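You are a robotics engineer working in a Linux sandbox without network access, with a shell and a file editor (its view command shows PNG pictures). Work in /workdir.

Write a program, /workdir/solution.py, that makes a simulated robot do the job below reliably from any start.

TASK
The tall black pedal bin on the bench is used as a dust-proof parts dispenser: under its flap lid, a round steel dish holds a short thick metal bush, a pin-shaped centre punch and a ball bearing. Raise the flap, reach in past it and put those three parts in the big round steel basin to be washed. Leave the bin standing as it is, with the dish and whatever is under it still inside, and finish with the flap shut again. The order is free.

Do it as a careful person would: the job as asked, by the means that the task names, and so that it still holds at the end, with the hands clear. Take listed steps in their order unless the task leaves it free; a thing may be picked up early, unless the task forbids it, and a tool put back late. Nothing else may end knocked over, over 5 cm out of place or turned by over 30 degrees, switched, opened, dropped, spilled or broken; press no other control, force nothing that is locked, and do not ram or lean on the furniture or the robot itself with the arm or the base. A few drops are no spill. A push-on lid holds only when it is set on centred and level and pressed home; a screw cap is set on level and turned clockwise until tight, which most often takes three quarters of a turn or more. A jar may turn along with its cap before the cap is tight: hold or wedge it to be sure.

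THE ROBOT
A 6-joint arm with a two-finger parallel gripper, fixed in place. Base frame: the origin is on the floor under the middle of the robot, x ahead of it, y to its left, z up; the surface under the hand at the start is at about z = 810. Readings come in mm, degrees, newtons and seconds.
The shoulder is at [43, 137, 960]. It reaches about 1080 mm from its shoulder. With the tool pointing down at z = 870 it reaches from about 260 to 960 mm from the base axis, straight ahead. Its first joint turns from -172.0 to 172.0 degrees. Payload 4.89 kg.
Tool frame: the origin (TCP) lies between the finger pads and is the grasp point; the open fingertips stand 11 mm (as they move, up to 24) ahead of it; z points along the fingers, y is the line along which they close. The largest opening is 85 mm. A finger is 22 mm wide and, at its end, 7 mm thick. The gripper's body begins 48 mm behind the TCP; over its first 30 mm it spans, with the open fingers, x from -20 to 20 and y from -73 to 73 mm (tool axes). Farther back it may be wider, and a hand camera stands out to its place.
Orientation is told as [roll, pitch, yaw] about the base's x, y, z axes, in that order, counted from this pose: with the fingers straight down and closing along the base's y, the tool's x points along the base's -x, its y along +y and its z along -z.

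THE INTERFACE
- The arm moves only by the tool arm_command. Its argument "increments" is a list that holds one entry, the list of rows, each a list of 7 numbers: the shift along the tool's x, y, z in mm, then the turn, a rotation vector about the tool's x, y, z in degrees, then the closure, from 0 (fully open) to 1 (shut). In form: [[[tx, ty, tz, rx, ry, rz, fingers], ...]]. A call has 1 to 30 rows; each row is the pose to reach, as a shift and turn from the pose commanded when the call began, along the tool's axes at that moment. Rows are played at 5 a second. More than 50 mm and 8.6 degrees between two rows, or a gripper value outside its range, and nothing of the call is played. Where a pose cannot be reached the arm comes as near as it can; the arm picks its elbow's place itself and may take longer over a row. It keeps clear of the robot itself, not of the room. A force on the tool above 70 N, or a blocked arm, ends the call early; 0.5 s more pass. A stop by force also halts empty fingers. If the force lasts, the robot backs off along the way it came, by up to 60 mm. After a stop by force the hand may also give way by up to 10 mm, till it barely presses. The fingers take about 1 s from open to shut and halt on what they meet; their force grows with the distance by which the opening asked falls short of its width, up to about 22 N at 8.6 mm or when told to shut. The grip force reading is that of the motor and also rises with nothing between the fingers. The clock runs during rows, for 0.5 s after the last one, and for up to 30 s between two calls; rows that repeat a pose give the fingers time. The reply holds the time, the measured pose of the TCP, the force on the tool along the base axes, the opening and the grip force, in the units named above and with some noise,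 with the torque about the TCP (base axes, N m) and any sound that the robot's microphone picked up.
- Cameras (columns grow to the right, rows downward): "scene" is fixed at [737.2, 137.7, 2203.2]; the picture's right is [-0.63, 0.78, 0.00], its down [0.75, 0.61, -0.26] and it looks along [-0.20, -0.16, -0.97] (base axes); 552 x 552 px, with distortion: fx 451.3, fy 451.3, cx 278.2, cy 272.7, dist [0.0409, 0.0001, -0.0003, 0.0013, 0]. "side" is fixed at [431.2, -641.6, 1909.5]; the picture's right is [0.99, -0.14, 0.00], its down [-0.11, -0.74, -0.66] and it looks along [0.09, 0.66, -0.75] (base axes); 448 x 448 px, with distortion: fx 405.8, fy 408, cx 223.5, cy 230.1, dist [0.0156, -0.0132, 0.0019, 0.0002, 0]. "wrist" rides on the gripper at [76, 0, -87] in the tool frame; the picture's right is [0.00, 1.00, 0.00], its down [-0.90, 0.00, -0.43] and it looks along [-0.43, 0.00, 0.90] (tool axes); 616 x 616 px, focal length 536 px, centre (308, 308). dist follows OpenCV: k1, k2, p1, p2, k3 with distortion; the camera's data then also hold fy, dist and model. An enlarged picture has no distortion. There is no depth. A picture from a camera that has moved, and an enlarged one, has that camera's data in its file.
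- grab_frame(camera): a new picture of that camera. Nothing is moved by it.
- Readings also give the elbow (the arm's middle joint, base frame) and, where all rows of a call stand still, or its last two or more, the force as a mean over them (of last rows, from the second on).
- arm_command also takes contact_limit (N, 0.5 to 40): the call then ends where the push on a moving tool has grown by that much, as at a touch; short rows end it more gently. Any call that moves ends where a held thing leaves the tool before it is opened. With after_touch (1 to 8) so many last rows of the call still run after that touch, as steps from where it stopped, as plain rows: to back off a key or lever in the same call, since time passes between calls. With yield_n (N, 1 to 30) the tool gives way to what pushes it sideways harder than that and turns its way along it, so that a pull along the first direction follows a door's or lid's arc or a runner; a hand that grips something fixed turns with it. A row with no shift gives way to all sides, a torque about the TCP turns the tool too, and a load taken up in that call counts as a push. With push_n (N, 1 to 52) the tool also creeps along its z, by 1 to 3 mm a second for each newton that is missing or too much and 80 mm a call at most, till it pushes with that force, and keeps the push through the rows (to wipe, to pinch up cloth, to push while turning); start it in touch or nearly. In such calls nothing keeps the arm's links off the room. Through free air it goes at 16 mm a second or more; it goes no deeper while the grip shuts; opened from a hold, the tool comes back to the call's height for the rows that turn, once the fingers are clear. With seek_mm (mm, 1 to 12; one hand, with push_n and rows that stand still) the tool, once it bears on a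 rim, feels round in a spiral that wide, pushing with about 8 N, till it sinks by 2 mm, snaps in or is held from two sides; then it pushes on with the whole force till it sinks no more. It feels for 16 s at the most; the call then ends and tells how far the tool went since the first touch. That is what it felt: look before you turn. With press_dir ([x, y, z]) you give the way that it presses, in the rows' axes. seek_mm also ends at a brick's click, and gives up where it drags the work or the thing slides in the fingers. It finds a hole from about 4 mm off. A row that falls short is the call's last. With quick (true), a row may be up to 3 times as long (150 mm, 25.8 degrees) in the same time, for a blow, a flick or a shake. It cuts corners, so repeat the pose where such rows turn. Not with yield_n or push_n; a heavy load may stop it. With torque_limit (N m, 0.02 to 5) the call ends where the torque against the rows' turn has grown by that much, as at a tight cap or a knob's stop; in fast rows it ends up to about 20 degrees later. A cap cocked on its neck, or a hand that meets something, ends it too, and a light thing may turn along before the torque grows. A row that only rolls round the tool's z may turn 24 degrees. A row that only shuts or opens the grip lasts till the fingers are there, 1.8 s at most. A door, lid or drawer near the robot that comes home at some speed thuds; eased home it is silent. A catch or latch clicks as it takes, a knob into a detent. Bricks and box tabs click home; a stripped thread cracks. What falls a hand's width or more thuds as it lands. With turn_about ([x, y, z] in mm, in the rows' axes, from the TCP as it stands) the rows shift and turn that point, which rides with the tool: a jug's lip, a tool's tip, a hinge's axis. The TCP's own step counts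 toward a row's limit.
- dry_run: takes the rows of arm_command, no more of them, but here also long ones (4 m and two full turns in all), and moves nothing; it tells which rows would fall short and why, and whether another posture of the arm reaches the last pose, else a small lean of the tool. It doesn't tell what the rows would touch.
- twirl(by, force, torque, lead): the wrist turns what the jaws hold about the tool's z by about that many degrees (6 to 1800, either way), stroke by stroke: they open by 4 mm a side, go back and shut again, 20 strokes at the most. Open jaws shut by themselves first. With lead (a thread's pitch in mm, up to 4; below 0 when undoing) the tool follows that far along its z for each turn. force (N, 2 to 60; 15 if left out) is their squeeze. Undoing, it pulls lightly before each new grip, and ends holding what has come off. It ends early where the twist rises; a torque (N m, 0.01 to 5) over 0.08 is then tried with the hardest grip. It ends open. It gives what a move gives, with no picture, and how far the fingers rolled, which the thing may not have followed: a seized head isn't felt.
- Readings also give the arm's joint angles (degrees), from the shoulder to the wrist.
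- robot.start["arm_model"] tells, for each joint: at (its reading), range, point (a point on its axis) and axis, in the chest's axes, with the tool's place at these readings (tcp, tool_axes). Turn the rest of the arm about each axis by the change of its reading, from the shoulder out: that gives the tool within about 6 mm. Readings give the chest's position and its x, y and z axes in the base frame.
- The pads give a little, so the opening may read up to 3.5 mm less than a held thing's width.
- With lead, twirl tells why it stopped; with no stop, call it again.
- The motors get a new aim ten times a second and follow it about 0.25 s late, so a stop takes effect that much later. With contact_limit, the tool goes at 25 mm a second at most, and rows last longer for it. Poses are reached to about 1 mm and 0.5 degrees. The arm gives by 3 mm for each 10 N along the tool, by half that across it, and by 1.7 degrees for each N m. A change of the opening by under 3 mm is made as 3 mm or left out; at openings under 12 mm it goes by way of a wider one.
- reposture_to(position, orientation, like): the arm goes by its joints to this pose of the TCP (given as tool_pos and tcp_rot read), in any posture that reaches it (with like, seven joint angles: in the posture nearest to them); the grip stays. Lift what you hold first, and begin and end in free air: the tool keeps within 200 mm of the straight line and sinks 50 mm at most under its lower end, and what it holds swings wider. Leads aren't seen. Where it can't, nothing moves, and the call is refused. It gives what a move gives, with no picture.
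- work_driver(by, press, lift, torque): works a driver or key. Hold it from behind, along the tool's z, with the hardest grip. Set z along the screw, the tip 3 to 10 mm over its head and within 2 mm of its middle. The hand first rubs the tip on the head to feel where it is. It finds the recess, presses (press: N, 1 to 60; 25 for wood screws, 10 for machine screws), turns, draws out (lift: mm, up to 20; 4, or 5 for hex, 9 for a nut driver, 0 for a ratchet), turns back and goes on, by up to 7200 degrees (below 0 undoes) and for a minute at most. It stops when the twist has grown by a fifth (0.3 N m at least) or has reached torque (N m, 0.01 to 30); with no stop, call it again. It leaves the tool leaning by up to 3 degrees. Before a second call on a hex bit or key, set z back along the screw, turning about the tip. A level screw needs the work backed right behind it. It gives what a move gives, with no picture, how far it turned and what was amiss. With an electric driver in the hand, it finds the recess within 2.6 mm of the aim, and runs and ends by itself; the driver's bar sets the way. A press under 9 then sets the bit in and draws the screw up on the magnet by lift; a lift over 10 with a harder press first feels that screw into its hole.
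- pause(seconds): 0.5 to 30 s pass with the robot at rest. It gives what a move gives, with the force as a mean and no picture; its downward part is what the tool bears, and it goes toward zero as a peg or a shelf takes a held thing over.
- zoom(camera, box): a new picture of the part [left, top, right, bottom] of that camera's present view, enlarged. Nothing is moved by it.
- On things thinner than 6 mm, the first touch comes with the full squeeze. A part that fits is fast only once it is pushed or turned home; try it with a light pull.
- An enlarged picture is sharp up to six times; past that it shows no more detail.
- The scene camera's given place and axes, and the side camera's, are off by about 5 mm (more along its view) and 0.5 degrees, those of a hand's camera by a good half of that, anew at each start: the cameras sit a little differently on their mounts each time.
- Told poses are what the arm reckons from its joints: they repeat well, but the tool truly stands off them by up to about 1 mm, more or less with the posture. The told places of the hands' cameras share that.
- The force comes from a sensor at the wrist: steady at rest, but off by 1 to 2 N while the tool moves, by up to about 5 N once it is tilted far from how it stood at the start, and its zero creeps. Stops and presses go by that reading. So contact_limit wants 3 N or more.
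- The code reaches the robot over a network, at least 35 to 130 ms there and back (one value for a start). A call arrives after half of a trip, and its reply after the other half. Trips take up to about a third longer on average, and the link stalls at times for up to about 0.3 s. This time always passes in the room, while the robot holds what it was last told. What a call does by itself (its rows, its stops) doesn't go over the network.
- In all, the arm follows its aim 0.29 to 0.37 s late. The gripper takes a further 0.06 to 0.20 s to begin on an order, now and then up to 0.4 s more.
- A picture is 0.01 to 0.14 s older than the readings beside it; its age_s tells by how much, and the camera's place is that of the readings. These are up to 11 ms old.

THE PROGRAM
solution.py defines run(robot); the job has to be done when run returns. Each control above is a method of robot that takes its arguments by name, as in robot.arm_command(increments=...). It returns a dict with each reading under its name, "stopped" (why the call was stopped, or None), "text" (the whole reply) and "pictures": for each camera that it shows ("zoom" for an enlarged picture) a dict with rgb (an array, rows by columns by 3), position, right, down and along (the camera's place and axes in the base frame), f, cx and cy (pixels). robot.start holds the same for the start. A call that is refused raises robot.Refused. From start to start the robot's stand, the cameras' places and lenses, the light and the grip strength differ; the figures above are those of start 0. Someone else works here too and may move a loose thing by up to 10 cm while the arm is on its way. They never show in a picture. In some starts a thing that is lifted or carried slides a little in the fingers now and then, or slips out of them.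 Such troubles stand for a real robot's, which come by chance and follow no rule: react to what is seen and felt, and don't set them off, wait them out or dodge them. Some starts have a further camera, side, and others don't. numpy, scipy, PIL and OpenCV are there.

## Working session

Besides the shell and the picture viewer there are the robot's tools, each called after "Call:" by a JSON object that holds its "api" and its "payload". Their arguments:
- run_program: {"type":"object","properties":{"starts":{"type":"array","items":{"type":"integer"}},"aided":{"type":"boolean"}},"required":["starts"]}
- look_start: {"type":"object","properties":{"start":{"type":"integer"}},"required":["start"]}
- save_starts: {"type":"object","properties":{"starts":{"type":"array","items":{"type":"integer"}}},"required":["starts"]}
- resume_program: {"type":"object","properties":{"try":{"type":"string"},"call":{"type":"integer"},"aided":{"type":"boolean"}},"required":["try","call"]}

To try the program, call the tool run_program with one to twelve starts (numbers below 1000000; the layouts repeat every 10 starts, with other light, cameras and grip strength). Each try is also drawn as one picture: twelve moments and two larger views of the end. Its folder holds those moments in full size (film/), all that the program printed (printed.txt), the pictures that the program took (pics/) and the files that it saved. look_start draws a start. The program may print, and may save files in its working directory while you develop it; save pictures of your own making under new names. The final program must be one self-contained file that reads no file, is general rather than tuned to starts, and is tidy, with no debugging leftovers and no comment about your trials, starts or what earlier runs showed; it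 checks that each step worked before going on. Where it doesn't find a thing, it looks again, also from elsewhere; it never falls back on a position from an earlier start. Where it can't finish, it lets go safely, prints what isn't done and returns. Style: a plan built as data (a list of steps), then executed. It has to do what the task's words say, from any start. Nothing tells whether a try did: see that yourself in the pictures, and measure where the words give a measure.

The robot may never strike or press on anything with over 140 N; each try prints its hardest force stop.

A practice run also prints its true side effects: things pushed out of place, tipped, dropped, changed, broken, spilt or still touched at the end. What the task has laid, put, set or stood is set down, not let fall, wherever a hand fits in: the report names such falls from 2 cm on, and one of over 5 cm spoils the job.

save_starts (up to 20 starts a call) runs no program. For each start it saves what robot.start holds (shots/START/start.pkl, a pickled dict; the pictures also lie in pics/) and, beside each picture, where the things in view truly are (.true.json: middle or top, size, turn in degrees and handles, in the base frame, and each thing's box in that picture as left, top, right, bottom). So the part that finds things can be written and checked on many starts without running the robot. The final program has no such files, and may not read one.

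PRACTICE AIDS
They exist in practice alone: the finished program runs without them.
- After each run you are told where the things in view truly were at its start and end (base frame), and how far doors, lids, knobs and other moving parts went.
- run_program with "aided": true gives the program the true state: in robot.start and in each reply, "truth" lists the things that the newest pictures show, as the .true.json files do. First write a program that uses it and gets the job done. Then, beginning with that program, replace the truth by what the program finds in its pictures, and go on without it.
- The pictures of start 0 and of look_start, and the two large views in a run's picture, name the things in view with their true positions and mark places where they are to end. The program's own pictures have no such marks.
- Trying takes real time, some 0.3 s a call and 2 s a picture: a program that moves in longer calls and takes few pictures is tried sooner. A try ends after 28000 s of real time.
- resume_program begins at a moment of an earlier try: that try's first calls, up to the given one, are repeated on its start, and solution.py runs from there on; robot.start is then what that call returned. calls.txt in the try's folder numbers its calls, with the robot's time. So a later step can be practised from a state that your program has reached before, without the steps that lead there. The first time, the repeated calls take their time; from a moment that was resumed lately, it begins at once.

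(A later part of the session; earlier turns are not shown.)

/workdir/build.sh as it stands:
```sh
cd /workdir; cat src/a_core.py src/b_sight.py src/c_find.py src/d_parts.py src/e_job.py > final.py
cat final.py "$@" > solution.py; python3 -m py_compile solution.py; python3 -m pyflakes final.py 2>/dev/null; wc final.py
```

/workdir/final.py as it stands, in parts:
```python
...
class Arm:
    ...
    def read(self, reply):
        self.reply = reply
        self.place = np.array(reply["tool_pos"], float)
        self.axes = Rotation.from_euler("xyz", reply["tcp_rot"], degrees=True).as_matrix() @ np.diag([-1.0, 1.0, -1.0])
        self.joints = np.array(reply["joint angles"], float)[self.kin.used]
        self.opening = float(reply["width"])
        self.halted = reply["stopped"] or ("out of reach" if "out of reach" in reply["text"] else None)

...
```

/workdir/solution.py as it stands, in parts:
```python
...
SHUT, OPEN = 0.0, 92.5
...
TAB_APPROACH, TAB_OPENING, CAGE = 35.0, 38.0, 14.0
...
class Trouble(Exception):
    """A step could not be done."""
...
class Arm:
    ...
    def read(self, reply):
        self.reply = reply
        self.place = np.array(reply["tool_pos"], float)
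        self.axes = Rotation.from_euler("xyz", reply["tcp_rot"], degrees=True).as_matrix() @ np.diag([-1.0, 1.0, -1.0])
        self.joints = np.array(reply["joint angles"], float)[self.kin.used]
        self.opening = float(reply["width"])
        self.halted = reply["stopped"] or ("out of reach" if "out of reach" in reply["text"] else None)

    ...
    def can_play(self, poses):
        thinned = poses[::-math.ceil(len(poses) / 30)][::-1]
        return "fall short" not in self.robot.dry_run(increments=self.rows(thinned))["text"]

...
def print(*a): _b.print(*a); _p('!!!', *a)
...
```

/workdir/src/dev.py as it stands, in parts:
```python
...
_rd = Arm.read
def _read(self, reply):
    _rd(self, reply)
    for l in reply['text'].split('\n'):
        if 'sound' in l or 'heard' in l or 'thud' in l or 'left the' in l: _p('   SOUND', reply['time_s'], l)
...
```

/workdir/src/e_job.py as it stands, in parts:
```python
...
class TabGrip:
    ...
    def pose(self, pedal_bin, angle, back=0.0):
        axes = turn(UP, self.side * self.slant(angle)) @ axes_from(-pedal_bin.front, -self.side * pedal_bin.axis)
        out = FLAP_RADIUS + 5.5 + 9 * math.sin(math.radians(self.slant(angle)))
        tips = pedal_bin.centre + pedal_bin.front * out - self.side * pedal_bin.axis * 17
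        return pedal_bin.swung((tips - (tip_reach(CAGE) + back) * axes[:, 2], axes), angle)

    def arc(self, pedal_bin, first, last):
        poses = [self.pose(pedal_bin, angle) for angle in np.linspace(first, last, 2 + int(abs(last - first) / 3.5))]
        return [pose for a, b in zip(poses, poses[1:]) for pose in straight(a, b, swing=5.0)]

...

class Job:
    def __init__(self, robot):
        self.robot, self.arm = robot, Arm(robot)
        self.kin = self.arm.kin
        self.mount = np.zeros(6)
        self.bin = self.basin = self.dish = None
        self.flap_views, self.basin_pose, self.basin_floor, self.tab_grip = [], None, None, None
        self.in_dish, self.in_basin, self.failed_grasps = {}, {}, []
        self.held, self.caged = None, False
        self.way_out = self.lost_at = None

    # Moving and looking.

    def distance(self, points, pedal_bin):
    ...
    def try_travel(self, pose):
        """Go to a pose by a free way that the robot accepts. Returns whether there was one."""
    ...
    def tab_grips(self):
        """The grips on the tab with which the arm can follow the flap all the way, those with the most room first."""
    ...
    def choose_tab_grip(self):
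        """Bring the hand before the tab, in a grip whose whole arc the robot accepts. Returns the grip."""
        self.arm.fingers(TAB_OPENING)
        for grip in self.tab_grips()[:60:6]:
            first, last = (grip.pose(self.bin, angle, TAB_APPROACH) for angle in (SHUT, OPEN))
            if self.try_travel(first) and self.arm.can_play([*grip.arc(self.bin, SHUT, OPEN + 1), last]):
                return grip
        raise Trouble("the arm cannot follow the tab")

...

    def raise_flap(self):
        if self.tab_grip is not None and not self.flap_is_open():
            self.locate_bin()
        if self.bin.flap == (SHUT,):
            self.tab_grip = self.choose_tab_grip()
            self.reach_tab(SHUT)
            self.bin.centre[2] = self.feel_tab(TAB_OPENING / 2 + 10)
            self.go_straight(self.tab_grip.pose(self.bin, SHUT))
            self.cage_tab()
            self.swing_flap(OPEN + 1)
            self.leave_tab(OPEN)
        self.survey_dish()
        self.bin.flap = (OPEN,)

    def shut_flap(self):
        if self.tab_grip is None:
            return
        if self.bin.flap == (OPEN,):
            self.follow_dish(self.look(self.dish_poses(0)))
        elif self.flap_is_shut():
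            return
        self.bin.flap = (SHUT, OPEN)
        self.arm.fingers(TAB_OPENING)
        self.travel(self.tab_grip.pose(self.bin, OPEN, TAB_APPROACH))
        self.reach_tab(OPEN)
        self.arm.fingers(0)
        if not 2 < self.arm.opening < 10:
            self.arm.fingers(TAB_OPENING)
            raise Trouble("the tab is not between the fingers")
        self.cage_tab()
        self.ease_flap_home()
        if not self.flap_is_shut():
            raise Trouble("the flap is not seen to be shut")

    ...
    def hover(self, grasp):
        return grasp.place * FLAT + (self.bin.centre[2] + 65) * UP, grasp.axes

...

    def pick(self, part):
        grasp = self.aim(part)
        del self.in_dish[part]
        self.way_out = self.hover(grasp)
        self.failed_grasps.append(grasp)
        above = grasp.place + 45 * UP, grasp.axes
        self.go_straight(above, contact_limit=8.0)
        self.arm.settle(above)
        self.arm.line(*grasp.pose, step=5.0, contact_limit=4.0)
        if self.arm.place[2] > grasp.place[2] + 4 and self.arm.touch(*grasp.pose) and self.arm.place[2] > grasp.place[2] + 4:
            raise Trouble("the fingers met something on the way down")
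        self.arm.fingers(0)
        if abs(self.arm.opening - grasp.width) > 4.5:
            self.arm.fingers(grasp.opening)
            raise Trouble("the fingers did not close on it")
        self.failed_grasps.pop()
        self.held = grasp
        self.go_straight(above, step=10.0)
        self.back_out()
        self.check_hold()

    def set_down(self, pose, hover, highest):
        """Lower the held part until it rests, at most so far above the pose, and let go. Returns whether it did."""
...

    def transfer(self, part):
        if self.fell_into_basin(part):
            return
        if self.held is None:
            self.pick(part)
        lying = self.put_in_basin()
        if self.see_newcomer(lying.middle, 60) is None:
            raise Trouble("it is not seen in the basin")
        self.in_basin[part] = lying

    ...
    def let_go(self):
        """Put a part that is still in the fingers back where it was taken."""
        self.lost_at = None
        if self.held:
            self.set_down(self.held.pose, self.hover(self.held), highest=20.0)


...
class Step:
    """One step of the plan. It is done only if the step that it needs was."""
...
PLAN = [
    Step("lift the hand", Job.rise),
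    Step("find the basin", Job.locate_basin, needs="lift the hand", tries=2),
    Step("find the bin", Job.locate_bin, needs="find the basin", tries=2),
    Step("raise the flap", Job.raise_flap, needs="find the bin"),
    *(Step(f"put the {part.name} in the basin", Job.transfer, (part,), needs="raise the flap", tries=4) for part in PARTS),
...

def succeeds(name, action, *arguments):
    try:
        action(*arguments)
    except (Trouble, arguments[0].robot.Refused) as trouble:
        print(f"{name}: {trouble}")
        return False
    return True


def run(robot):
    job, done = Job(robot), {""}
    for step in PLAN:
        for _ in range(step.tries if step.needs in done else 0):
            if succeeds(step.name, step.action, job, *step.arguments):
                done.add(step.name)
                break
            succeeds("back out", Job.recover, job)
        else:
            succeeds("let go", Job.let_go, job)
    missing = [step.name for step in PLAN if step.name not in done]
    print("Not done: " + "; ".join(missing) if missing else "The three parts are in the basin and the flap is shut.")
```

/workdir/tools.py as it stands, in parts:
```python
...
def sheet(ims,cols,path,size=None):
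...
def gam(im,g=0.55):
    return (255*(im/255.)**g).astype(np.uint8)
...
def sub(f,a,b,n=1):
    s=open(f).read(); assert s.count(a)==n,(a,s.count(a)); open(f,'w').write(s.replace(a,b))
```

```bash
cd /workdir && awk '{print $4}' runs/020_start34/calls.txt | sort | uniq -c; cut -c1-170 runs/020_start34/trace.txt | sed -n 1,140p | grep -v "^fingers" | cut -c1-160 | head -110
```

```text
    127 arm_command
    141 dry_run
     24 grab_frame
try_travel 9.8 [307.6, 569.2, 1260.1] F [0.4, 0.1, -0.1] w 85.2 [54, 19, 50, 69, 90, -8] None True
    find_basin Basin(floor=array([377.2, 671.8, 850.5]), axes=array([[ 0.5, -0.9, -0.1],       [ 0.9,  0.5, -0.1],       [ 0.2, -0.1,  1. ]])) 1.4s
try_travel 19.2 [516.3, -24.8, 1360.4] F [-0.7, -0.7, -0.6] w 85.2 [-32, 5, 51, 41, 69, 54] None True
    find_flap [ 519.8   16.2 1158.1] 0.2s
try_travel 26.6 [518.5, 47.7, 1356.8] F [0.8, 0.9, -0.2] w 85.2 [2, 2, 58, 61, 115, -90] None True
    find_flap [ 525.6   12.9 1158.1] 0.2s
    calibrate (array([ 522.7,   14.5, 1158.1]), array([0., 0., 0.])) 0.1s
    find_front [-0.7  0.7  0. ] 0.0s
REFUSED WAY 24 would fall short: row 24 (row 24: the arm would meet the robot's body; short by 6.0 mm and 1.0 degrees; no clear posture reaches the last pose fr
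REFUSED WAY 26 would fall short: row 26 (row 26: the arm would meet the robot's body; short by 6.0 mm and 1.0 degrees; no clear posture reaches the last pose fr
REFUSED WAY 29 would fall short: row 27, 28, 29 (row 27: the arm would meet the robot's body; short by 8.0 mm and 1.0 degrees; no clear posture reaches the last
REFUSED WAY 28 would fall short: row 28 (row 28: the arm would meet the robot's body; short by 5.0 mm and 1.0 degrees; no clear posture reaches the last pose fr
REFUSED WAY 26 would fall short: row 26 (row 26: the arm would meet the robot's body; short by 5.0 mm and 1.0 degrees; no clear posture reaches the last pose fr
REFUSED WAY 45 would fall short: row 23 (row 23: the arm would meet the robot's body; short by 9.0 mm and 2.0 degrees; no clear posture reaches the last pose fr
REFUSED WAY 44 would fall short: row 22 (row 22: the arm would meet the robot's body; short by 7.0 mm and 1.0 degrees; no clear posture reaches the last pose fr
REFUSED WAY 25 would fall short: row 25 (row 25: the arm would meet the robot's body; short by 5.0 mm and 1.0 degrees; no clear posture reaches the last pose fr
try_travel 28.8 [518.6, 47.8, 1356.8] F [1.0, 0.7, -0.1] w 37.6 [2, 2, 58, 61, 115, -90] None False
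REFUSED WAY 24 would fall short: row 24 (row 24: the arm would meet the robot's body; short by 6.0 mm and 1.0 degrees; no clear posture reaches the last pose fr
REFUSED WAY 26 would fall short: row 26 (row 26: the arm would meet the robot's body; short by 6.0 mm and 1.0 degrees; no clear posture reaches the last pose fr
REFUSED WAY 29 would fall short: row 27, 28, 29 (row 27: the arm would meet the robot's body; short by 8.0 mm and 1.0 degrees; no clear posture reaches the last
REFUSED WAY 28 would fall short: row 28 (row 28: the arm would meet the robot's body; short by 5.0 mm and 1.0 degrees; no clear posture reaches the last pose fr
REFUSED WAY 26 would fall short: row 26 (row 26: the arm would meet the robot's body; short by 5.0 mm and 1.0 degrees; no clear posture reaches the last pose fr
REFUSED WAY 45 would fall short: row 23 (row 23: the arm would meet the robot's body; short by 9.0 mm and 2.0 degrees; no clear posture reaches the last pose fr
REFUSED WAY 44 would fall short: row 22 (row 22: the arm would meet the robot's body; short by 7.0 mm and 1.0 degrees; no clear posture reaches the last pose fr
REFUSED WAY 25 would fall short: row 25 (row 25: the arm would meet the robot's body; short by 5.0 mm and 1.0 degrees; no clear posture reaches the last pose fr
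try_travel 28.8 [518.6, 47.8, 1356.8] F [1.0, 0.7, -0.1] w 37.6 [2, 2, 58, 61, 115, -90] None False
REFUSED WAY 24 would fall short: row 24 (row 24: the arm would meet the robot's body; short by 6.0 mm and 1.0 degrees; no clear posture reaches the last pose fr
REFUSED WAY 26 would fall short: row 26 (row 26: the arm would meet the robot's body; short by 6.0 mm and 1.0 degrees; no clear posture reaches the last pose fr
REFUSED WAY 29 would fall short: row 27, 28, 29 (row 27: the arm would meet the robot's body; short by 8.0 mm and 1.0 degrees; no clear posture reaches the last
REFUSED WAY 28 would fall short: row 28 (row 28: the arm would meet the robot's body; short by 5.0 mm and 1.0 degrees; no clear posture reaches the last pose fr
REFUSED WAY 26 would fall short: row 26 (row 26: the arm would meet the robot's body; short by 5.0 mm and 1.0 degrees; no clear posture reaches the last pose fr
REFUSED WAY 45 would fall short: row 23 (row 23: the arm would meet the robot's body; short by 9.0 mm and 2.0 degrees; no clear posture reaches the last pose fr
REFUSED WAY 44 would fall short: row 22 (row 22: the arm would meet the robot's body; short by 7.0 mm and 1.0 degrees; no clear posture reaches the last pose fr
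REFUSED WAY 25 would fall short: row 25 (row 25: the arm would meet the robot's body; short by 5.0 mm and 1.0 degrees; no clear posture reaches the last pose fr
try_travel 28.8 [518.6, 47.8, 1356.8] F [1.0, 0.7, -0.1] w 37.6 [2, 2, 58, 61, 115, -90] None False
REFUSED WAY 24 would fall short: row 24 (row 24: the arm would meet the robot's body; short by 6.0 mm and 1.0 degrees; no clear posture reaches the last pose fr
REFUSED WAY 26 would fall short: row 26 (row 26: the arm would meet the robot's body; short by 6.0 mm and 1.0 degrees; no clear posture reaches the last pose fr
REFUSED WAY 29 would fall short: row 27, 28, 29 (row 27: the arm would meet the robot's body; short by 8.0 mm and 1.0 degrees; no clear posture reaches the last
REFUSED WAY 28 would fall short: row 28 (row 28: the arm would meet the robot's body; short by 5.0 mm and 1.0 degrees; no clear posture reaches the last pose fr
REFUSED WAY 26 would fall short: row 26 (row 26: the arm would meet the robot's body; short by 5.0 mm and 1.0 degrees; no clear posture reaches the last pose fr
REFUSED WAY 45 would fall short: row 23 (row 23: the arm would meet the robot's body; short by 9.0 mm and 2.0 degrees; no clear posture reaches the last pose fr
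REFUSED WAY 44 would fall short: row 22 (row 22: the arm would meet the robot's body; short by 7.0 mm and 1.0 degrees; no clear posture reaches the last pose fr
REFUSED WAY 25 would fall short: row 25 (row 25: the arm would meet the robot's body; short by 5.0 mm and 1.0 degrees; no clear posture reaches the last pose fr
try_travel 28.8 [518.6, 47.8, 1356.8] F [1.0, 0.7, -0.1] w 37.6 [2, 2, 58, 61, 115, -90] None False
REFUSED WAY 24 would fall short: row 24 (row 24: the arm would meet the robot's body; short by 6.0 mm and 1.0 degrees; no clear posture reaches the last pose fr
REFUSED WAY 26 would fall short: row 26 (row 26: the arm would meet the robot's body; short by 6.0 mm and 1.0 degrees; no clear posture reaches the last pose fr
REFUSED WAY 29 would fall short: row 27, 28, 29 (row 27: the arm would meet the robot's body; short by 8.0 mm and 1.0 degrees; no clear posture reaches the last
REFUSED WAY 28 would fall short: row 28 (row 28: the arm would meet the robot's body; short by 5.0 mm and 1.0 degrees; no clear posture reaches the last pose fr
REFUSED WAY 26 would fall short: row 26 (row 26: the arm would meet the robot's body; short by 5.0 mm and 1.0 degrees; no clear posture reaches the last pose fr
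REFUSED WAY 45 would fall short: row 23 (row 23: the arm would meet the robot's body; short by 9.0 mm and 2.0 degrees; no clear posture reaches the last pose fr
REFUSED WAY 44 would fall short: row 22 (row 22: the arm would meet the robot's body; short by 7.0 mm and 1.0 degrees; no clear posture reaches the last pose fr
REFUSED WAY 25 would fall short: row 25 (row 25: the arm would meet the robot's body; short by 5.0 mm and 1.0 degrees; no clear posture reaches the last pose fr
try_travel 28.8 [518.6, 47.8, 1356.8] F [1.0, 0.7, -0.1] w 37.6 [2, 2, 58, 61, 115, -90] None False
REFUSED WAY 24 would fall short: row 24 (row 24: the arm would meet the robot's body; short by 6.0 mm and 1.0 degrees; no clear posture reaches the last pose fr
REFUSED WAY 26 would fall short: row 26 (row 26: the arm would meet the robot's body; short by 6.0 mm and 1.0 degrees; no clear posture reaches the last pose fr
REFUSED WAY 29 would fall short: row 27, 28, 29 (row 27: the arm would meet the robot's body; short by 8.0 mm and 1.0 degrees; no clear posture reaches the last
REFUSED WAY 28 would fall short: row 28 (row 28: the arm would meet the robot's body; short by 5.0 mm and 1.0 degrees; no clear posture reaches the last pose fr
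REFUSED WAY 26 would fall short: row 26 (row 26: the arm would meet the robot's body; short by 5.0 mm and 1.0 degrees; no clear posture reaches the last pose fr
REFUSED WAY 45 would fall short: row 23 (row 23: the arm would meet the robot's body; short by 9.0 mm and 2.0 degrees; no clear posture reaches the last pose fr
REFUSED WAY 44 would fall short: row 22 (row 22: the arm would meet the robot's body; short by 7.0 mm and 1.0 degrees; no clear posture reaches the last pose fr
REFUSED WAY 25 would fall short: row 25 (row 25: the arm would meet the robot's body; short by 5.0 mm and 1.0 degrees; no clear posture reaches the last pose fr
try_travel 28.8 [518.6, 47.8, 1356.8] F [1.0, 0.7, -0.1] w 37.6 [2, 2, 58, 61, 115, -90] None False
REFUSED WAY 24 would fall short: row 24 (row 24: the arm would meet the robot's body; short by 6.0 mm and 1.0 degrees; no clear posture reaches the last pose fr
REFUSED WAY 26 would fall short: row 26 (row 26: the arm would meet the robot's body; short by 6.0 mm and 1.0 degrees; no clear posture reaches the last pose fr
REFUSED WAY 29 would fall short: row 27, 28, 29 (row 27: the arm would meet the robot's body; short by 8.0 mm and 1.0 degrees; no clear posture reaches the last
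REFUSED WAY 28 would fall short: row 28 (row 28: the arm would meet the robot's body; short by 5.0 mm and 1.0 degrees; no clear posture reaches the last pose fr
REFUSED WAY 26 would fall short: row 26 (row 26: the arm would meet the robot's body; short by 5.0 mm and 1.0 degrees; no clear posture reaches the last pose fr
REFUSED WAY 45 would fall short: row 23 (row 23: the arm would meet the robot's body; short by 9.0 mm and 2.0 degrees; no clear posture reaches the last pose fr
REFUSED WAY 44 would fall short: row 22 (row 22: the arm would meet the robot's body; short by 7.0 mm and 1.0 degrees; no clear posture reaches the last pose fr
REFUSED WAY 25 would fall short: row 25 (row 25: the arm would meet the robot's body; short by 5.0 mm and 1.0 degrees; no clear posture reaches the last pose fr
try_travel 28.8 [518.6, 47.8, 1356.8] F [1.0, 0.7, -0.1] w 37.6 [2, 2, 58, 61, 115, -90] None False
try_travel 60.9 [348.4, 174.5, 1158.1] F [-1.0, 0.7, 0.1] w 37.6 [34, -10, 155, 235, 129, -90] None True
choose_tab_grip 60.9 [348.4, 174.5, 1158.1] F [-1.0, 0.7, 0.1] w 37.6 [34, -10, 155, 235, 129, -90] None TabGrip(side=1, slants=(40, 45, 40))
reach_tab 63.1 [382.3, 171.2, 1157.8] F [-1.8, 0.5, 0.1] w 37.6 [27, -9, 154, 235, 122, -90] None 
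touch 66.8 [382.7, 171.7, 1129.4] F [-1.2, 0.8, 0.7] w 37.6 [27, -1, 156, 245, 122, -90] None False
!!! raise the flap: the fingers do not find the tab
try_travel 81.0 [516.5, -25.0, 1359.9] F [-1.2, -0.3, -0.2] w 85.2 [-32, 4, 52, 42, 69, 55] None True
    find_flap [ 522.8   13.9 1158. ] 0.2s
try_travel 87.5 [521.4, 45.1, 1356.4] F [1.1, 0.8, -0.7] w 85.2 [2, 3, 58, 61, 116, -90] None True
    find_flap [ 522.7   14.5 1158.3] 0.4s
    calibrate (array([ 522.8,   14.2, 1158.1]), array([0., 0., 0.])) 0.1s
    find_front [-0.7  0.7  0. ] 0.0s
try_travel 97.8 [358.3, 113.3, 1157.3] F [-0.8, 0.7, 0.7] w 38.4 [24, -14, 158, 234, 129, -90] None True
choose_tab_grip 97.8 [358.3, 113.3, 1157.3] F [-0.8, 0.7, 0.7] w 38.4 [24, -14, 158, 234, 129, -90] None TabGrip(side=1, slants=(30, 35, 35))
reach_tab 100.0 [391.7, 102.7, 1158.0] F [-0.8, 1.2, 0.5] w 38.4 [15, -13, 157, 234, 120, -90] None 
touch 103.4 [391.2, 103.2, 1146.6] F [-0.8, 1.0, 1.5] w 38.8 [15, -9, 158, 238, 120, -90] stopped in row 3: the force on the tool  True
feel_tab 103.4 [391.2, 103.2, 1146.6] F [-0.8, 1.0, 1.5] w 38.8 [15, -9, 158, 238, 120, -90] stopped in row 3: the force on the tool  1162.0
leave_tab 115.7 [586.7, -120.6, 1469.4] F [-1.1, 0.3, 0.4] w 37.6 [-43, 17, 22, 38, 55, -88] None 
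try_travel 121.5 [488.4, 48.0, 1223.5] F [0.6, 0.5, 0.2] w 85.2 [-12, -10, 87, 77, 90, 33] None True
try_travel 125.4 [550.8, 54.6, 1223.7] F [0.5, 0.6, -0.4] w 85.2 [-9, -1, 79, 78, 90, 116] None True
try_travel 132.4 [482.5, -14.3, 1223.9] F [0.7, 0.5, 0.1] w 85.2 [-20, -11, 88, 77, 90, -56] None True
    find_dish [ 522.7   14.1 1045. ] 1.1s
    find_dish [ 522.5   14.1 1045.1] 1.1s
    find_dish [ 523.3   14.8 1044.8] 1.1s
    calibrate (array([ 522.8,   14.2, 1159.4]), array([ 522.7,   14.5, 1046.2])) 0.1s
    find_part bush [ 543.7   -6.5 1066.2] [0.0, 0.0, 1.0] 0.63
    find_part ball bearing [ 490.7   11.  1053.2] [0.0, 0.0, 1.0] 0.68
    find_part centre punch [ 545.2   34.5 1053.4] [0.72, -0.69, 0.0] 0.41
choose_grasp 132.4 [482.5, -14.3, 1223.9] F [0.7, 0.5, 0.1] w 85.2 [-20, -11, 88, 77, 90, -56] None (array([ 543.7,   -6.5, 1086.3]), 140, 60.5)
try_travel 147.2 [544.3, -6.6, 1226.9] F [0.3, 0.1, -0.4] w 60.4 [-17, -2, 80, 77, 90, 23] None True
    find_dish [ 522.7   14.  1046.2] 0.1s
    find_part bush [ 543.7   -7.  1066.2] [0.0, 0.0, 1.0] 0.62
pick 160.2 [544.3, -6.6, 1227.3] F [0.3, -0.1, -1.1] w 47.6 [-17, -2, 80, 77, 90, 23] None 
try_travel 167.1 [247.9, 639.3, 1259.5] F [0.1, 0.7, -1.0] w 47.6 [62, 28, 38, 65, 90, 0] None True
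    find_basin None 1.3s
try_travel 172.3 [339.5, 647.0, 1261.5] F [0.3, 0.5, -0.7] w 47.6 [56, 37, 21, 58, 90, -47] None True
    find_basin Basin(floor=array([374.6, 675.2, 851.3]), axes=array([[ 0.5, -0.9, -0.1],       [ 0.9,  0.5, -0.1],       [ 0.1, -0. ,  1. ]])) 1.5s
try_travel 178.8 [436.5, 677.0, 1076.5] F [0.0, 0.0, -0.7] w 47.2 [51, 34, 58, 101, 91, 14] None True
touch 189.8 [455.7, 696.1, 908.5] F [0.2, 0.3, 0.9] w 47.2 [51, 43, 68, 120, 91, 14] stopped in row 3: the force on the tool  True
   REST bush above plan by 4.8 w 47.2
```

```bash
cd /workdir && python3 - <<'EOF'
from tools import *
f='src/e_job.py'
sub(f,'''        for grip in self.tab_grips()[:60:6]:
            first, last = (grip.pose(self.bin, angle, TAB_APPROACH) for angle in (SHUT, OPEN))
            if self.try_travel(first) and self.arm.can_play([*grip.arc(self.bin, SHUT, OPEN + 1), last]):
                return grip
''','''        closed_ways = set()
        for grip in self.tab_grips()[:180:6]:
            first, last = (grip.pose(self.bin, angle, TAB_APPROACH) for angle in (SHUT, OPEN))
            way_in = grip.side, grip.slants[0]
            if way_in in closed_ways or not self.try_travel(first):
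                closed_ways.add(way_in)
            elif self.arm.can_play([*grip.arc(self.bin, SHUT, OPEN + 1), last]):
                return grip
''')
sub(f,'''        self.lost_at = None
        if self.held:
            self.set_down(self.held.pose, self.hover(self.held), highest=20.0)
''','''        grasp, self.lost_at = self.held, None
        if grasp:
            if not self.set_down(grasp.pose, self.hover(grasp), highest=40.0):
                raise Trouble(f"the {grasp.sighting.part.name} finds no rest in the dish")
            self.in_dish[grasp.sighting.part] = grasp.sighting
''')
sub(f,'''        if self.held is None:
            self.pick(part)
        lying''','''        if self.held and self.held.sighting.part is not part:
            self.let_go()
        if self.held is None:
            self.pick(part)
        lying''')
sub(f,'''    def shut_flap(self):
        if self.tab_grip is None:
            return
''','''    def shut_flap(self):
        """Take the open flap by its tab and lower it. If the tab was never reached, the flap is still shut."""
        if self.tab_grip is None:
            return
        self.let_go()
''')
sub(f,'''    def raise_flap(self):
''','''    def raise_flap(self):
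        """Swing the flap up by its tab until it stands by itself, and see that the dish lies open."""
''')
sub(f,'''    def pick(self, part):
''','''    def pick(self, part):
        """Take the part out of the dish, and check by the fingers' opening that it is held."""
''')
sub(f,'''    def transfer(self, part):
''','''    def transfer(self, part):
        """Bring the part from the dish to the basin, and see that it lies there."""
''')
sub(f,'''class Job:
    def __init__''','''class Job:
    """What is known of the bench so far, and the actions that the plan's steps call."""

    def __init__''')
sub(f,'''def succeeds(name, action, *arguments):
    try:
        action(*arguments)
    except (Trouble, arguments[0].robot.Refused) as trouble:
        print(f"{name}: {trouble}")
        return False
    return True


def run(robot):
    job, done = Job(robot), {""}
    for step in PLAN:
        for _ in range(step.tries if step.needs in done else 0):
            if succeeds(step.name, step.action, job, *step.arguments):
                done.add(step.name)
                break
            succeeds("back out", Job.recover, job)
        else:
            succeeds("let go", Job.let_go, job)
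''','''RECOVER, LET_GO = Step("get clear", Job.recover), Step("let go", Job.let_go)


def succeeds(job, step):
    try:
        step.action(job, *step.arguments)
    except (Trouble, job.robot.Refused) as trouble:
        print(f"{step.name}: {trouble}")
        return False
    return True


def run(robot):
    job, done = Job(robot), set()
    for step in PLAN:
        if step.needs and step.needs not in done:
            continue
        for _ in range(step.tries):
            if succeeds(job, step):
                done.add(step.name)
                break
            succeeds(job, RECOVER)
        else:
            succeeds(job, LET_GO)
''')
sub(f,''']

RECOVER''',''']
RECOVER''') if ']\n\nRECOVER' in open(f).read() else None
s=open(f).read().replace(']\n\n\nRECOVER',']\nRECOVER'); open(f,'w').write(s)
EOF
sh build.sh; python3 - <<'EOF'
import ast,re,collections
src=open('/workdir/solution.py').read(); t=ast.parse(src)
words=collections.Counter(re.findall(r'[A-Za-z_]\w*',src))
defs=set()
for n in ast.walk(t):
    if isinstance(n,(ast.FunctionDef,ast.ClassDef)): defs.add(n.name)
    if isinstance(n,ast.Name) and isinstance(n.ctx,ast.Store): defs.add(n.id)
    if isinstance(n,ast.Attribute) and isinstance(n.ctx,ast.Store): defs.add(n.attr)
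    if isinstance(n,ast.alias): defs.add(n.asname or n.name)
print([d for d in defs if words[d]<2])
loads={n.attr for n in ast.walk(t) if isinstance(n,ast.Attribute) and isinstance(n.ctx,ast.Load)}
print({n.attr for n in ast.walk(t) if isinstance(n,ast.Attribute) and isinstance(n.ctx,ast.Store)}-loads)
print(max(map(len,src.split('\n'))), re.findall(r'.*(?:open\(|print\(|truth).*',src))
EOF
tail -62 solution.py
```

```text
 1386  7737 64658 final.py
[]
{'reply'}
134 ['        if self.tab_grip is not None and not self.flap_is_open():', '    def flap_is_open(self):', '        print(f"{step.name}: {trouble}")', '    print("Not done: " + "; ".join(missing) if missing else "The three parts are in the basin and the flap is shut.")']
            if self.caged:
                self.ease_flap_home()
        finally:
            if self.caged:
                self.leave_tab(self.tab_grip.angle_at(self.bin, self.arm.place))
            self.back_out()

    def let_go(self):
        """Put a part that is still in the fingers back where it was taken."""
        grasp, self.lost_at = self.held, None
        if grasp:
            if not self.set_down(grasp.pose, self.hover(grasp), highest=40.0):
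                raise Trouble(f"the {grasp.sighting.part.name} finds no rest in the dish")
            self.in_dish[grasp.sighting.part] = grasp.sighting


# ---------------------------------------------------------------- the plan

@dataclass
class Step:
    """One step of the plan. It is done only if the step that it needs was."""
    name: str
    action: callable
    arguments: tuple = ()
    needs: str = ""
    tries: int = 3


PLAN = [
    Step("lift the hand", Job.rise),
    Step("find the basin", Job.locate_basin, needs="lift the hand", tries=2),
    Step("find the bin", Job.locate_bin, needs="find the basin", tries=2),
    Step("raise the flap", Job.raise_flap, needs="find the bin"),
    *(Step(f"put the {part.name} in the basin", Job.transfer, (part,), needs="raise the flap", tries=4) for part in PARTS),
    Step("shut the flap", Job.shut_flap),
]
RECOVER, LET_GO = Step("get clear", Job.recover), Step("let go", Job.let_go)


def succeeds(job, step):
    try:
        step.action(job, *step.arguments)
    except (Trouble, job.robot.Refused) as trouble:
        print(f"{step.name}: {trouble}")
        return False
    return True


def run(robot):
    job, done = Job(robot), set()
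    for step in PLAN:
        if step.needs and step.needs not in done:
            continue
        for _ in range(step.tries):
            if succeeds(job, step):
                done.add(step.name)
                break
            succeeds(job, RECOVER)
        else:
            succeeds(job, LET_GO)
    missing = [step.name for step in PLAN if step.name not in done]
    print("Not done: " + "; ".join(missing) if missing else "The three parts are in the basin and the flap is shut.")
```

```bash
cd /workdir && python3 - <<'EOF'
from tools import *
sub('src/a_core.py','        self.reply = reply\n','')
sub('src/dev.py','    _rd(self, reply)\n','    _rd(self, reply); self.reply = reply\n')
EOF
sh build.sh; cmp final.py solution.py && echo clean
```

```text
 1385  7734 64631 final.py
clean
```

Call:
{"api": "run_program", "payload": {"starts": [1040,52311,700122,8353,91464,265,437776,60087,9998,123459,314150,77771]}}

```text
start 1040: the program ran to its end; ended at 290 s after 156 calls; force stops 0; side effects: none; picture: runs/021_start1040/film.png
truly, at the start (base frame, mm): pedal bin lid middle [480.0, -309.0, 1173.0], turned to -0.0 degrees (shut 0.0, open 94.0); steel basin middle [833.0, 262.0, 904.0], turned -90.0 degrees
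truly, at the end (base frame, mm): pedal bin lid middle [480.0, -309.0, 1173.0], turned to -0.0 degrees (shut 0.0, open 94.0); swing arm bush middle [917.0, 220.0, 889.0], turned -21.0 degrees; steel basin middle [833.0, 262.0, 904.0], turned -90.0 degrees; centre punch middle [919.0, 271.0, 876.0], turned -137.0 degrees; ball bearing middle [910.0, 335.0, 874.0], turned 170.0 degrees
truly, parts that move: pedal bin lid turns from 0 (shut) to 94 (open) degrees: -0 at the start, -0 to 94 on the way, -0 at the end; choke lever turns from 0 (shut) to 60 (open) degrees: -0 at the start, -0 to -0 on the way, -0 at the end; pedal turns from 0 (shut) to 6 (open) degrees: -0 at the start, -0 to -0 on the way, -0 at the end; pliers arm turns from 0 (shut) to 30 (open) degrees: 0 at the start, 0 to 0 on the way, 0 at the end
The three parts are in the basin and the flap is shut.

start 52311: the program ran to its end; ended at 294 s after 160 calls; force stops 0; side effects: none; picture: runs/021_start52311/film.png
truly, at the start (base frame, mm): pedal bin lid middle [523.0, 15.0, 1173.0], turned to -0.0 degrees (shut 0.0, open 94.0); steel basin middle [369.0, 668.0, 904.0], turned -45.0 degrees; pedal bin middle [523.0, 14.0, 982.0], turned -135.0 degrees; pedal middle [417.0, 120.0, 849.0], turned to -0.0 degrees (shut 0.0, open 6.0)
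truly, at the end (base frame, mm): pedal bin lid middle [523.0, 15.0, 1173.0], turned to -0.0 degrees (shut 0.0, open 94.0); swing arm bush middle [458.0, 694.0, 888.0], turned 31.0 degrees; steel basin middle [368.0, 668.0, 904.0], turned -45.0 degrees; centre punch middle [355.0, 755.0, 870.0], turned -94.0 degrees; ball bearing middle [418.0, 759.0, 878.0], turned -172.0 degrees
truly, parts that move: pedal bin lid turns from 0 (shut) to 94 (open) degrees: -0 at the start, -0 to 94 on the way, -0 at the end; pedal turns from 0 (shut) to 6 (open) degrees: -0 at the start, -0 to -0 on the way, -0 at the end; choke lever turns from 0 (shut) to 60 (open) degrees: -0 at the start, -0 to -0 on the way, -0 at the end; pliers arm turns from 0 (shut) to 30 (open) degrees: 0 at the start, 0 to 0 on the way, 0 at the end
The three parts are in the basin and the flap is shut.

start 700122: the program ran to its end; ended at 295 s after 156 calls; force stops 0; side effects: none; picture: runs/021_start700122/film.png
truly, at the start (base frame, mm): pedal bin lid middle [430.0, -359.0, 1173.0], turned to -0.0 degrees (shut 0.0, open 94.0); steel basin middle [783.0, 212.0, 904.0], turned -90.0 degrees; parts brush middle [786.0, 132.0, 914.0], turned -106.0 degrees; float bowl middle [725.0, 167.0, 856.0], turned -70.0 degrees; carburettor middle [747.0, 265.0, 892.0], turned 0.0 degrees; choke lever middle [779.0, 288.0, 918.0], turned to -0.0 degrees (shut 0.0, open 60.0)
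truly, at the end (base frame, mm): pedal bin lid middle [430.0, -359.0, 1173.0], turned to -0.0 degrees (shut 0.0, open 94.0); swing arm bush middle [865.0, 167.0, 888.0], turned -20.0 degrees; steel basin middle [783.0, 211.0, 904.0], turned -90.0 degrees; centre punch middle [835.0, 282.0, 870.0], turned -139.0 degrees; ball bearing middle [883.0, 242.0, 878.0], turned 145.0 degrees
truly, parts that move: pedal bin lid turns from 0 (shut) to 94 (open) degrees: -0 at the start, -0 to 94 on the way, -0 at the end; choke lever turns from 0 (shut) to 60 (open) degrees: -0 at the start, -0 to -0 on the way, -0 at the end; pedal turns from 0 (shut) to 6 (open) degrees: -0 at the start, -0 to -0 on the way, -0 at the end; pliers arm turns from 0 (shut) to 30 (open) degrees: 0 at the start, 0 to 0 on the way, 0 at the end
The three parts are in the basin and the flap is shut.

start 8353: the program ran to its end; ended at 293 s after 155 calls; force stops 0; side effects: none; picture: runs/021_start8353/film.png
truly, at the start (base frame, mm): pedal bin lid middle [480.0, -309.0, 1173.0], turned to -0.0 degrees (shut 0.0, open 94.0); steel basin middle [833.0, 262.0, 904.0], turned -90.0 degrees
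truly, at the end (base frame, mm): pedal bin lid middle [480.0, -309.0, 1173.0], turned to -0.0 degrees (shut 0.0, open 94.0); swing arm bush middle [915.0, 220.0, 888.0], turned -18.0 degrees; steel basin middle [833.0, 261.0, 904.0], turned -90.0 degrees; centre punch middle [921.0, 271.0, 876.0], turned -137.0 degrees; ball bearing middle [908.0, 333.0, 874.0], turned 172.0 degrees
truly, parts that move: pedal bin lid turns from 0 (shut) to 94 (open) degrees: -0 at the start, -0 to 94 on the way, -0 at the end; choke lever turns from 0 (shut) to 60 (open) degrees: -0 at the start, -0 to -0 on the way, -0 at the end; pedal turns from 0 (shut) to 6 (open) degrees: -0 at the start, -0 to -0 on the way, -0 at the end; pliers arm turns from 0 (shut) to 30 (open) degrees: 0 at the start, 0 to 0 on the way, 0 at the end
The three parts are in the basin and the flap is shut.

start 91464: the program ran to its end; ended at 294 s after 150 calls; force stops 0; side effects: none; picture: runs/021_start91464/film.png
truly, at the start (base frame, mm): pedal bin lid middle [523.0, 15.0, 1173.0], turned to -0.0 degrees (shut 0.0, open 94.0); steel basin middle [369.0, 668.0, 904.0], turned -45.0 degrees; pedal bin middle [523.0, 14.0, 982.0], turned -135.0 degrees; pedal middle [417.0, 120.0, 849.0], turned to -0.0 degrees (shut 0.0, open 6.0)
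truly, at the end (base frame, mm): pedal bin lid middle [523.0, 15.0, 1173.0], turned to -0.0 degrees (shut 0.0, open 94.0); swing arm bush middle [458.0, 712.0, 890.0], turned 31.0 degrees; steel basin middle [368.0, 668.0, 904.0], turned -45.0 degrees; centre punch middle [420.0, 743.0, 876.0], turned -94.0 degrees; ball bearing middle [358.0, 769.0, 872.0], turned -149.0 degrees
truly, parts that move: pedal bin lid turns from 0 (shut) to 94 (open) degrees: -0 at the start, -0 to 94 on the way, -0 at the end; pedal turns from 0 (shut) to 6 (open) degrees: -0 at the start, -0 to -0 on the way, -0 at the end; choke lever turns from 0 (shut) to 60 (open) degrees: -0 at the start, -0 to -0 on the way, -0 at the end; pliers arm turns from 0 (shut) to 30 (open) degrees: 0 at the start, 0 to 0 on the way, 0 at the end
The three parts are in the basin and the flap is shut.

start 265: the program ran to its end; ended at 300 s after 157 calls; force stops 0; side effects: none; picture: runs/021_start265/film.png
truly, at the start (base frame, mm): pedal bin lid middle [430.0, -359.0, 1173.0], turned to -0.0 degrees (shut 0.0, open 94.0); steel basin middle [783.0, 212.0, 904.0], turned -90.0 degrees; parts brush middle [786.0, 132.0, 914.0], turned -106.0 degrees; float bowl middle [725.0, 167.0, 856.0], turned -70.0 degrees; carburettor middle [747.0, 265.0, 892.0], turned 0.0 degrees; choke lever middle [779.0, 288.0, 918.0], turned to -0.0 degrees (shut 0.0, open 60.0)
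truly, at the end (base frame, mm): pedal bin lid middle [430.0, -359.0, 1173.0], turned to -0.0 degrees (shut 0.0, open 94.0); swing arm bush middle [877.0, 241.0, 890.0], turned 6.0 degrees; steel basin middle [783.0, 212.0, 904.0], turned -90.0 degrees; centre punch middle [831.0, 286.0, 869.0], turned -139.0 degrees; ball bearing middle [871.0, 168.0, 876.0], turned 120.0 degrees
truly, parts that move: pedal bin lid turns from 0 (shut) to 94 (open) degrees: -0 at the start, -0 to 94 on the way, -0 at the end; choke lever turns from 0 (shut) to 60 (open) degrees: -0 at the start, -0 to -0 on the way, -0 at the end; pedal turns from 0 (shut) to 6 (open) degrees: -0 at the start, -0 to -0 on the way, -0 at the end; pliers arm turns from 0 (shut) to 30 (open) degrees: 0 at the start, 0 to 0 on the way, 0 at the end
The three parts are in the basin and the flap is shut.

start 437776: the program ran to its end; ended at 286 s after 150 calls; force stops 0; side effects: none; picture: runs/021_start437776/film.png
truly, at the start (base frame, mm): pedal bin lid middle [480.0, -309.0, 1173.0], turned to -0.0 degrees (shut 0.0, open 94.0); steel basin middle [833.0, 262.0, 904.0], turned -90.0 degrees
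truly, at the end (base frame, mm): pedal bin lid middle [480.0, -309.0, 1173.0], turned to -0.0 degrees (shut 0.0, open 94.0); swing arm bush middle [927.0, 219.0, 890.0], turned -23.0 degrees; steel basin middle [833.0, 262.0, 904.0], turned -90.0 degrees; centre punch middle [882.0, 336.0, 869.0], turned -137.0 degrees; ball bearing middle [931.0, 301.0, 878.0], turned 145.0 degrees
truly, parts that move: pedal bin lid turns from 0 (shut) to 94 (open) degrees: -0 at the start, -0 to 91.7 on the way, -0 at the end; choke lever turns from 0 (shut) to 60 (open) degrees: -0 at the start, -0 to -0 on the way, -0 at the end; pedal turns from 0 (shut) to 6 (open) degrees: -0 at the start, -0 to -0 on the way, -0 at the end; pliers arm turns from 0 (shut) to 30 (open) degrees: 0 at the start, 0 to 0 on the way, 0 at the end
The three parts are in the basin and the flap is shut.

start 60087: the program ran to its end; ended at 281 s after 150 calls; force stops 0; side effects: none; picture: runs/021_start60087/film.png
truly, at the start (base frame, mm): pedal bin lid middle [523.0, 15.0, 1173.0], turned to -0.0 degrees (shut 0.0, open 94.0); steel basin middle [369.0, 668.0, 904.0], turned -45.0 degrees; pedal bin middle [523.0, 14.0, 982.0], turned -135.0 degrees; pedal middle [417.0, 120.0, 849.0], turned to -0.0 degrees (shut 0.0, open 6.0)
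truly, at the end (base frame, mm): pedal bin lid middle [523.0, 15.0, 1173.0], turned to -0.0 degrees (shut 0.0, open 94.0); swing arm bush middle [457.0, 697.0, 888.0], turned 29.0 degrees; steel basin middle [368.0, 668.0, 904.0], turned -45.0 degrees; centre punch middle [354.0, 756.0, 869.0], turned -93.0 degrees; ball bearing middle [415.0, 760.0, 878.0], turned -174.0 degrees
truly, parts that move: pedal bin lid turns from 0 (shut) to 94 (open) degrees: -0 at the start, -0 to 94 on the way, -0 at the end; pedal turns from 0 (shut) to 6 (open) degrees: -0 at the start, -0 to -0 on the way, -0 at the end; choke lever turns from 0 (shut) to 60 (open) degrees: -0 at the start, -0 to -0 on the way, -0 at the end; pliers arm turns from 0 (shut) to 30 (open) degrees: 0 at the start, 0 to 0 on the way, 0 at the end
The three parts are in the basin and the flap is shut.

start 9998: the program ran to its end; ended at 294 s after 160 calls; force stops 0; side effects: none; picture: runs/021_start9998/film.png
truly, at the start (base frame, mm): pedal bin lid middle [430.0, -359.0, 1173.0], turned to -0.0 degrees (shut 0.0, open 94.0); steel basin middle [783.0, 212.0, 904.0], turned -90.0 degrees; parts brush middle [786.0, 132.0, 914.0], turned -106.0 degrees; float bowl middle [725.0, 167.0, 856.0], turned -70.0 degrees; carburettor middle [747.0, 265.0, 892.0], turned 0.0 degrees; choke lever middle [779.0, 288.0, 918.0], turned to -0.0 degrees (shut 0.0, open 60.0)
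truly, at the end (base frame, mm): pedal bin lid middle [430.0, -359.0, 1173.0], turned to -0.0 degrees (shut 0.0, open 94.0); swing arm bush middle [866.0, 168.0, 888.0], turned -19.0 degrees; steel basin middle [783.0, 212.0, 904.0], turned -90.0 degrees; centre punch middle [835.0, 285.0, 870.0], turned -138.0 degrees; ball bearing middle [884.0, 239.0, 878.0], turned 145.0 degrees
truly, parts that move: pedal bin lid turns from 0 (shut) to 94 (open) degrees: -0 at the start, -0 to 94 on the way, -0 at the end; choke lever turns from 0 (shut) to 60 (open) degrees: -0 at the start, -0 to -0 on the way, -0 at the end; pedal turns from 0 (shut) to 6 (open) degrees: -0 at the start, -0 to -0 on the way, -0 at the end; pliers arm turns from 0 (shut) to 30 (open) degrees: 0 at the start, 0 to 0 on the way, 0 at the end
The three parts are in the basin and the flap is shut.

start 123459: the program ran to its end; ended at 293 s after 152 calls; force stops 0; side effects: none; picture: runs/021_start123459/film.png
truly, at the start (base frame, mm): pedal bin lid middle [523.0, 15.0, 1173.0], turned to -0.0 degrees (shut 0.0, open 94.0); steel basin middle [369.0, 668.0, 904.0], turned -45.0 degrees; pedal bin middle [523.0, 14.0, 982.0], turned -135.0 degrees; pedal middle [417.0, 120.0, 849.0], turned to -0.0 degrees (shut 0.0, open 6.0)
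truly, at the end (base frame, mm): pedal bin lid middle [523.0, 15.0, 1173.0], turned to -0.0 degrees (shut 0.0, open 94.0); swing arm bush middle [458.0, 696.0, 888.0], turned 31.0 degrees; steel basin middle [368.0, 668.0, 904.0], turned -45.0 degrees; centre punch middle [358.0, 758.0, 870.0], turned -93.0 degrees; ball bearing middle [419.0, 758.0, 878.0], turned -173.0 degrees
truly, parts that move: pedal bin lid turns from 0 (shut) to 94 (open) degrees: -0 at the start, -0 to 94 on the way, -0 at the end; pedal turns from 0 (shut) to 6 (open) degrees: -0 at the start, -0 to -0 on the way, -0 at the end; choke lever turns from 0 (shut) to 60 (open) degrees: -0 at the start, -0 to -0 on the way, -0 at the end; pliers arm turns from 0 (shut) to 30 (open) degrees: 0 at the start, 0 to 0 on the way, 0 at the end
The three parts are in the basin and the flap is shut.

start 314150: the program ran to its end; ended at 293 s after 149 calls; force stops 0; side effects: none; picture: runs/021_start314150/film.png
truly, at the start (base frame, mm): pedal bin lid middle [480.0, -309.0, 1173.0], turned to -0.0 degrees (shut 0.0, open 94.0); steel basin middle [833.0, 262.0, 904.0], turned -90.0 degrees
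truly, at the end (base frame, mm): pedal bin lid middle [480.0, -309.0, 1173.0], turned to -0.0 degrees (shut 0.0, open 94.0); swing arm bush middle [915.0, 214.0, 888.0], turned -18.0 degrees; steel basin middle [833.0, 262.0, 904.0], turned -90.0 degrees; centre punch middle [923.0, 265.0, 876.0], turned -137.0 degrees; ball bearing middle [909.0, 333.0, 874.0], turned 172.0 degrees
truly, parts that move: pedal bin lid turns from 0 (shut) to 94 (open) degrees: -0 at the start, -0 to 94 on the way, -0 at the end; choke lever turns from 0 (shut) to 60 (open) degrees: -0 at the start, -0 to -0 on the way, -0 at the end; pedal turns from 0 (shut) to 6 (open) degrees: -0 at the start, -0 to -0 on the way, -0 at the end; pliers arm turns from 0 (shut) to 30 (open) degrees: 0 at the start, 0 to 0 on the way, 0 at the end
The three parts are in the basin and the flap is shut.

start 77771: the program ran to its end; ended at 298 s after 159 calls; force stops 0; side effects: none; picture: runs/021_start77771/film.png
truly, at the start (base frame, mm): pedal bin lid middle [523.0, 15.0, 1173.0], turned to -0.0 degrees (shut 0.0, open 94.0); steel basin middle [369.0, 668.0, 904.0], turned -45.0 degrees; pedal bin middle [523.0, 14.0, 982.0], turned -135.0 degrees; pedal middle [417.0, 120.0, 849.0], turned to -0.0 degrees (shut 0.0, open 6.0)
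truly, at the end (base frame, mm): pedal bin lid middle [523.0, 15.0, 1173.0], turned to -0.0 degrees (shut 0.0, open 94.0); swing arm bush middle [460.0, 697.0, 889.0], turned 31.0 degrees; steel basin middle [368.0, 668.0, 904.0], turned -45.0 degrees; centre punch middle [355.0, 758.0, 870.0], turned -93.0 degrees; ball bearing middle [417.0, 762.0, 878.0], turned -174.0 degrees
truly, parts that move: pedal bin lid turns from 0 (shut) to 94 (open) degrees: -0 at the start, -0 to 94 on the way, -0 at the end; pedal turns from 0 (shut) to 6 (open) degrees: -0 at the start, -0 to -0 on the way, -0 at the end; choke lever turns from 0 (shut) to 60 (open) degrees: -0 at the start, -0 to -0 on the way, -0 at the end; pliers arm turns from 0 (shut) to 30 (open) degrees: 0 at the start, 0 to 0 on the way, 0 at the end
The three parts are in the basin and the flap is shut.
```

View /workdir/runs/021_start437776/film.png

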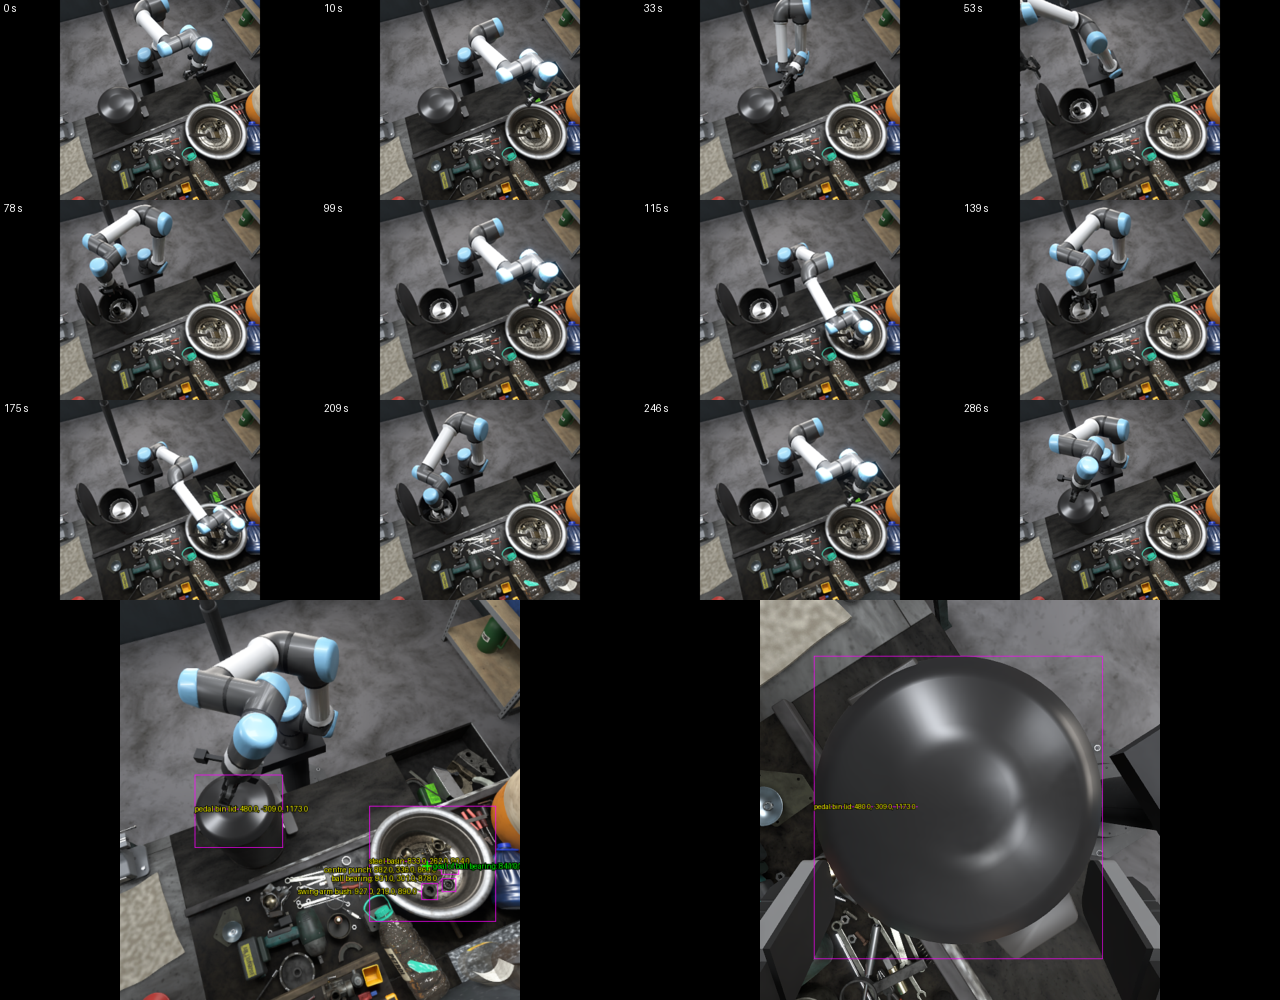

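```bash
cd /workdir && python3 - <<'EOF'
from tools import *
import glob
ims=[[],[]]
ds=sorted(glob.glob('runs/021_start*'))
for d in ds:
    ps=sorted(glob.glob(d+'/pics/*_wrist.png'))
    for k,p in enumerate((ps[-3],ps[-2])): ims[k].append(gam(np.asarray(Image.open(p).convert('RGB')),0.7))
sheet(ims[0]+ims[1],6,'tmp_a.png',size=300)
print([d.split('start')[1] for d in ds])
EOF
cmp solution.py runs/021_start1040/solution.py && echo same
```

```text
['1040', '123459', '265', '314150', '437776', '52311', '60087', '700122', '77771', '8353', '91464', '9998']
same
```

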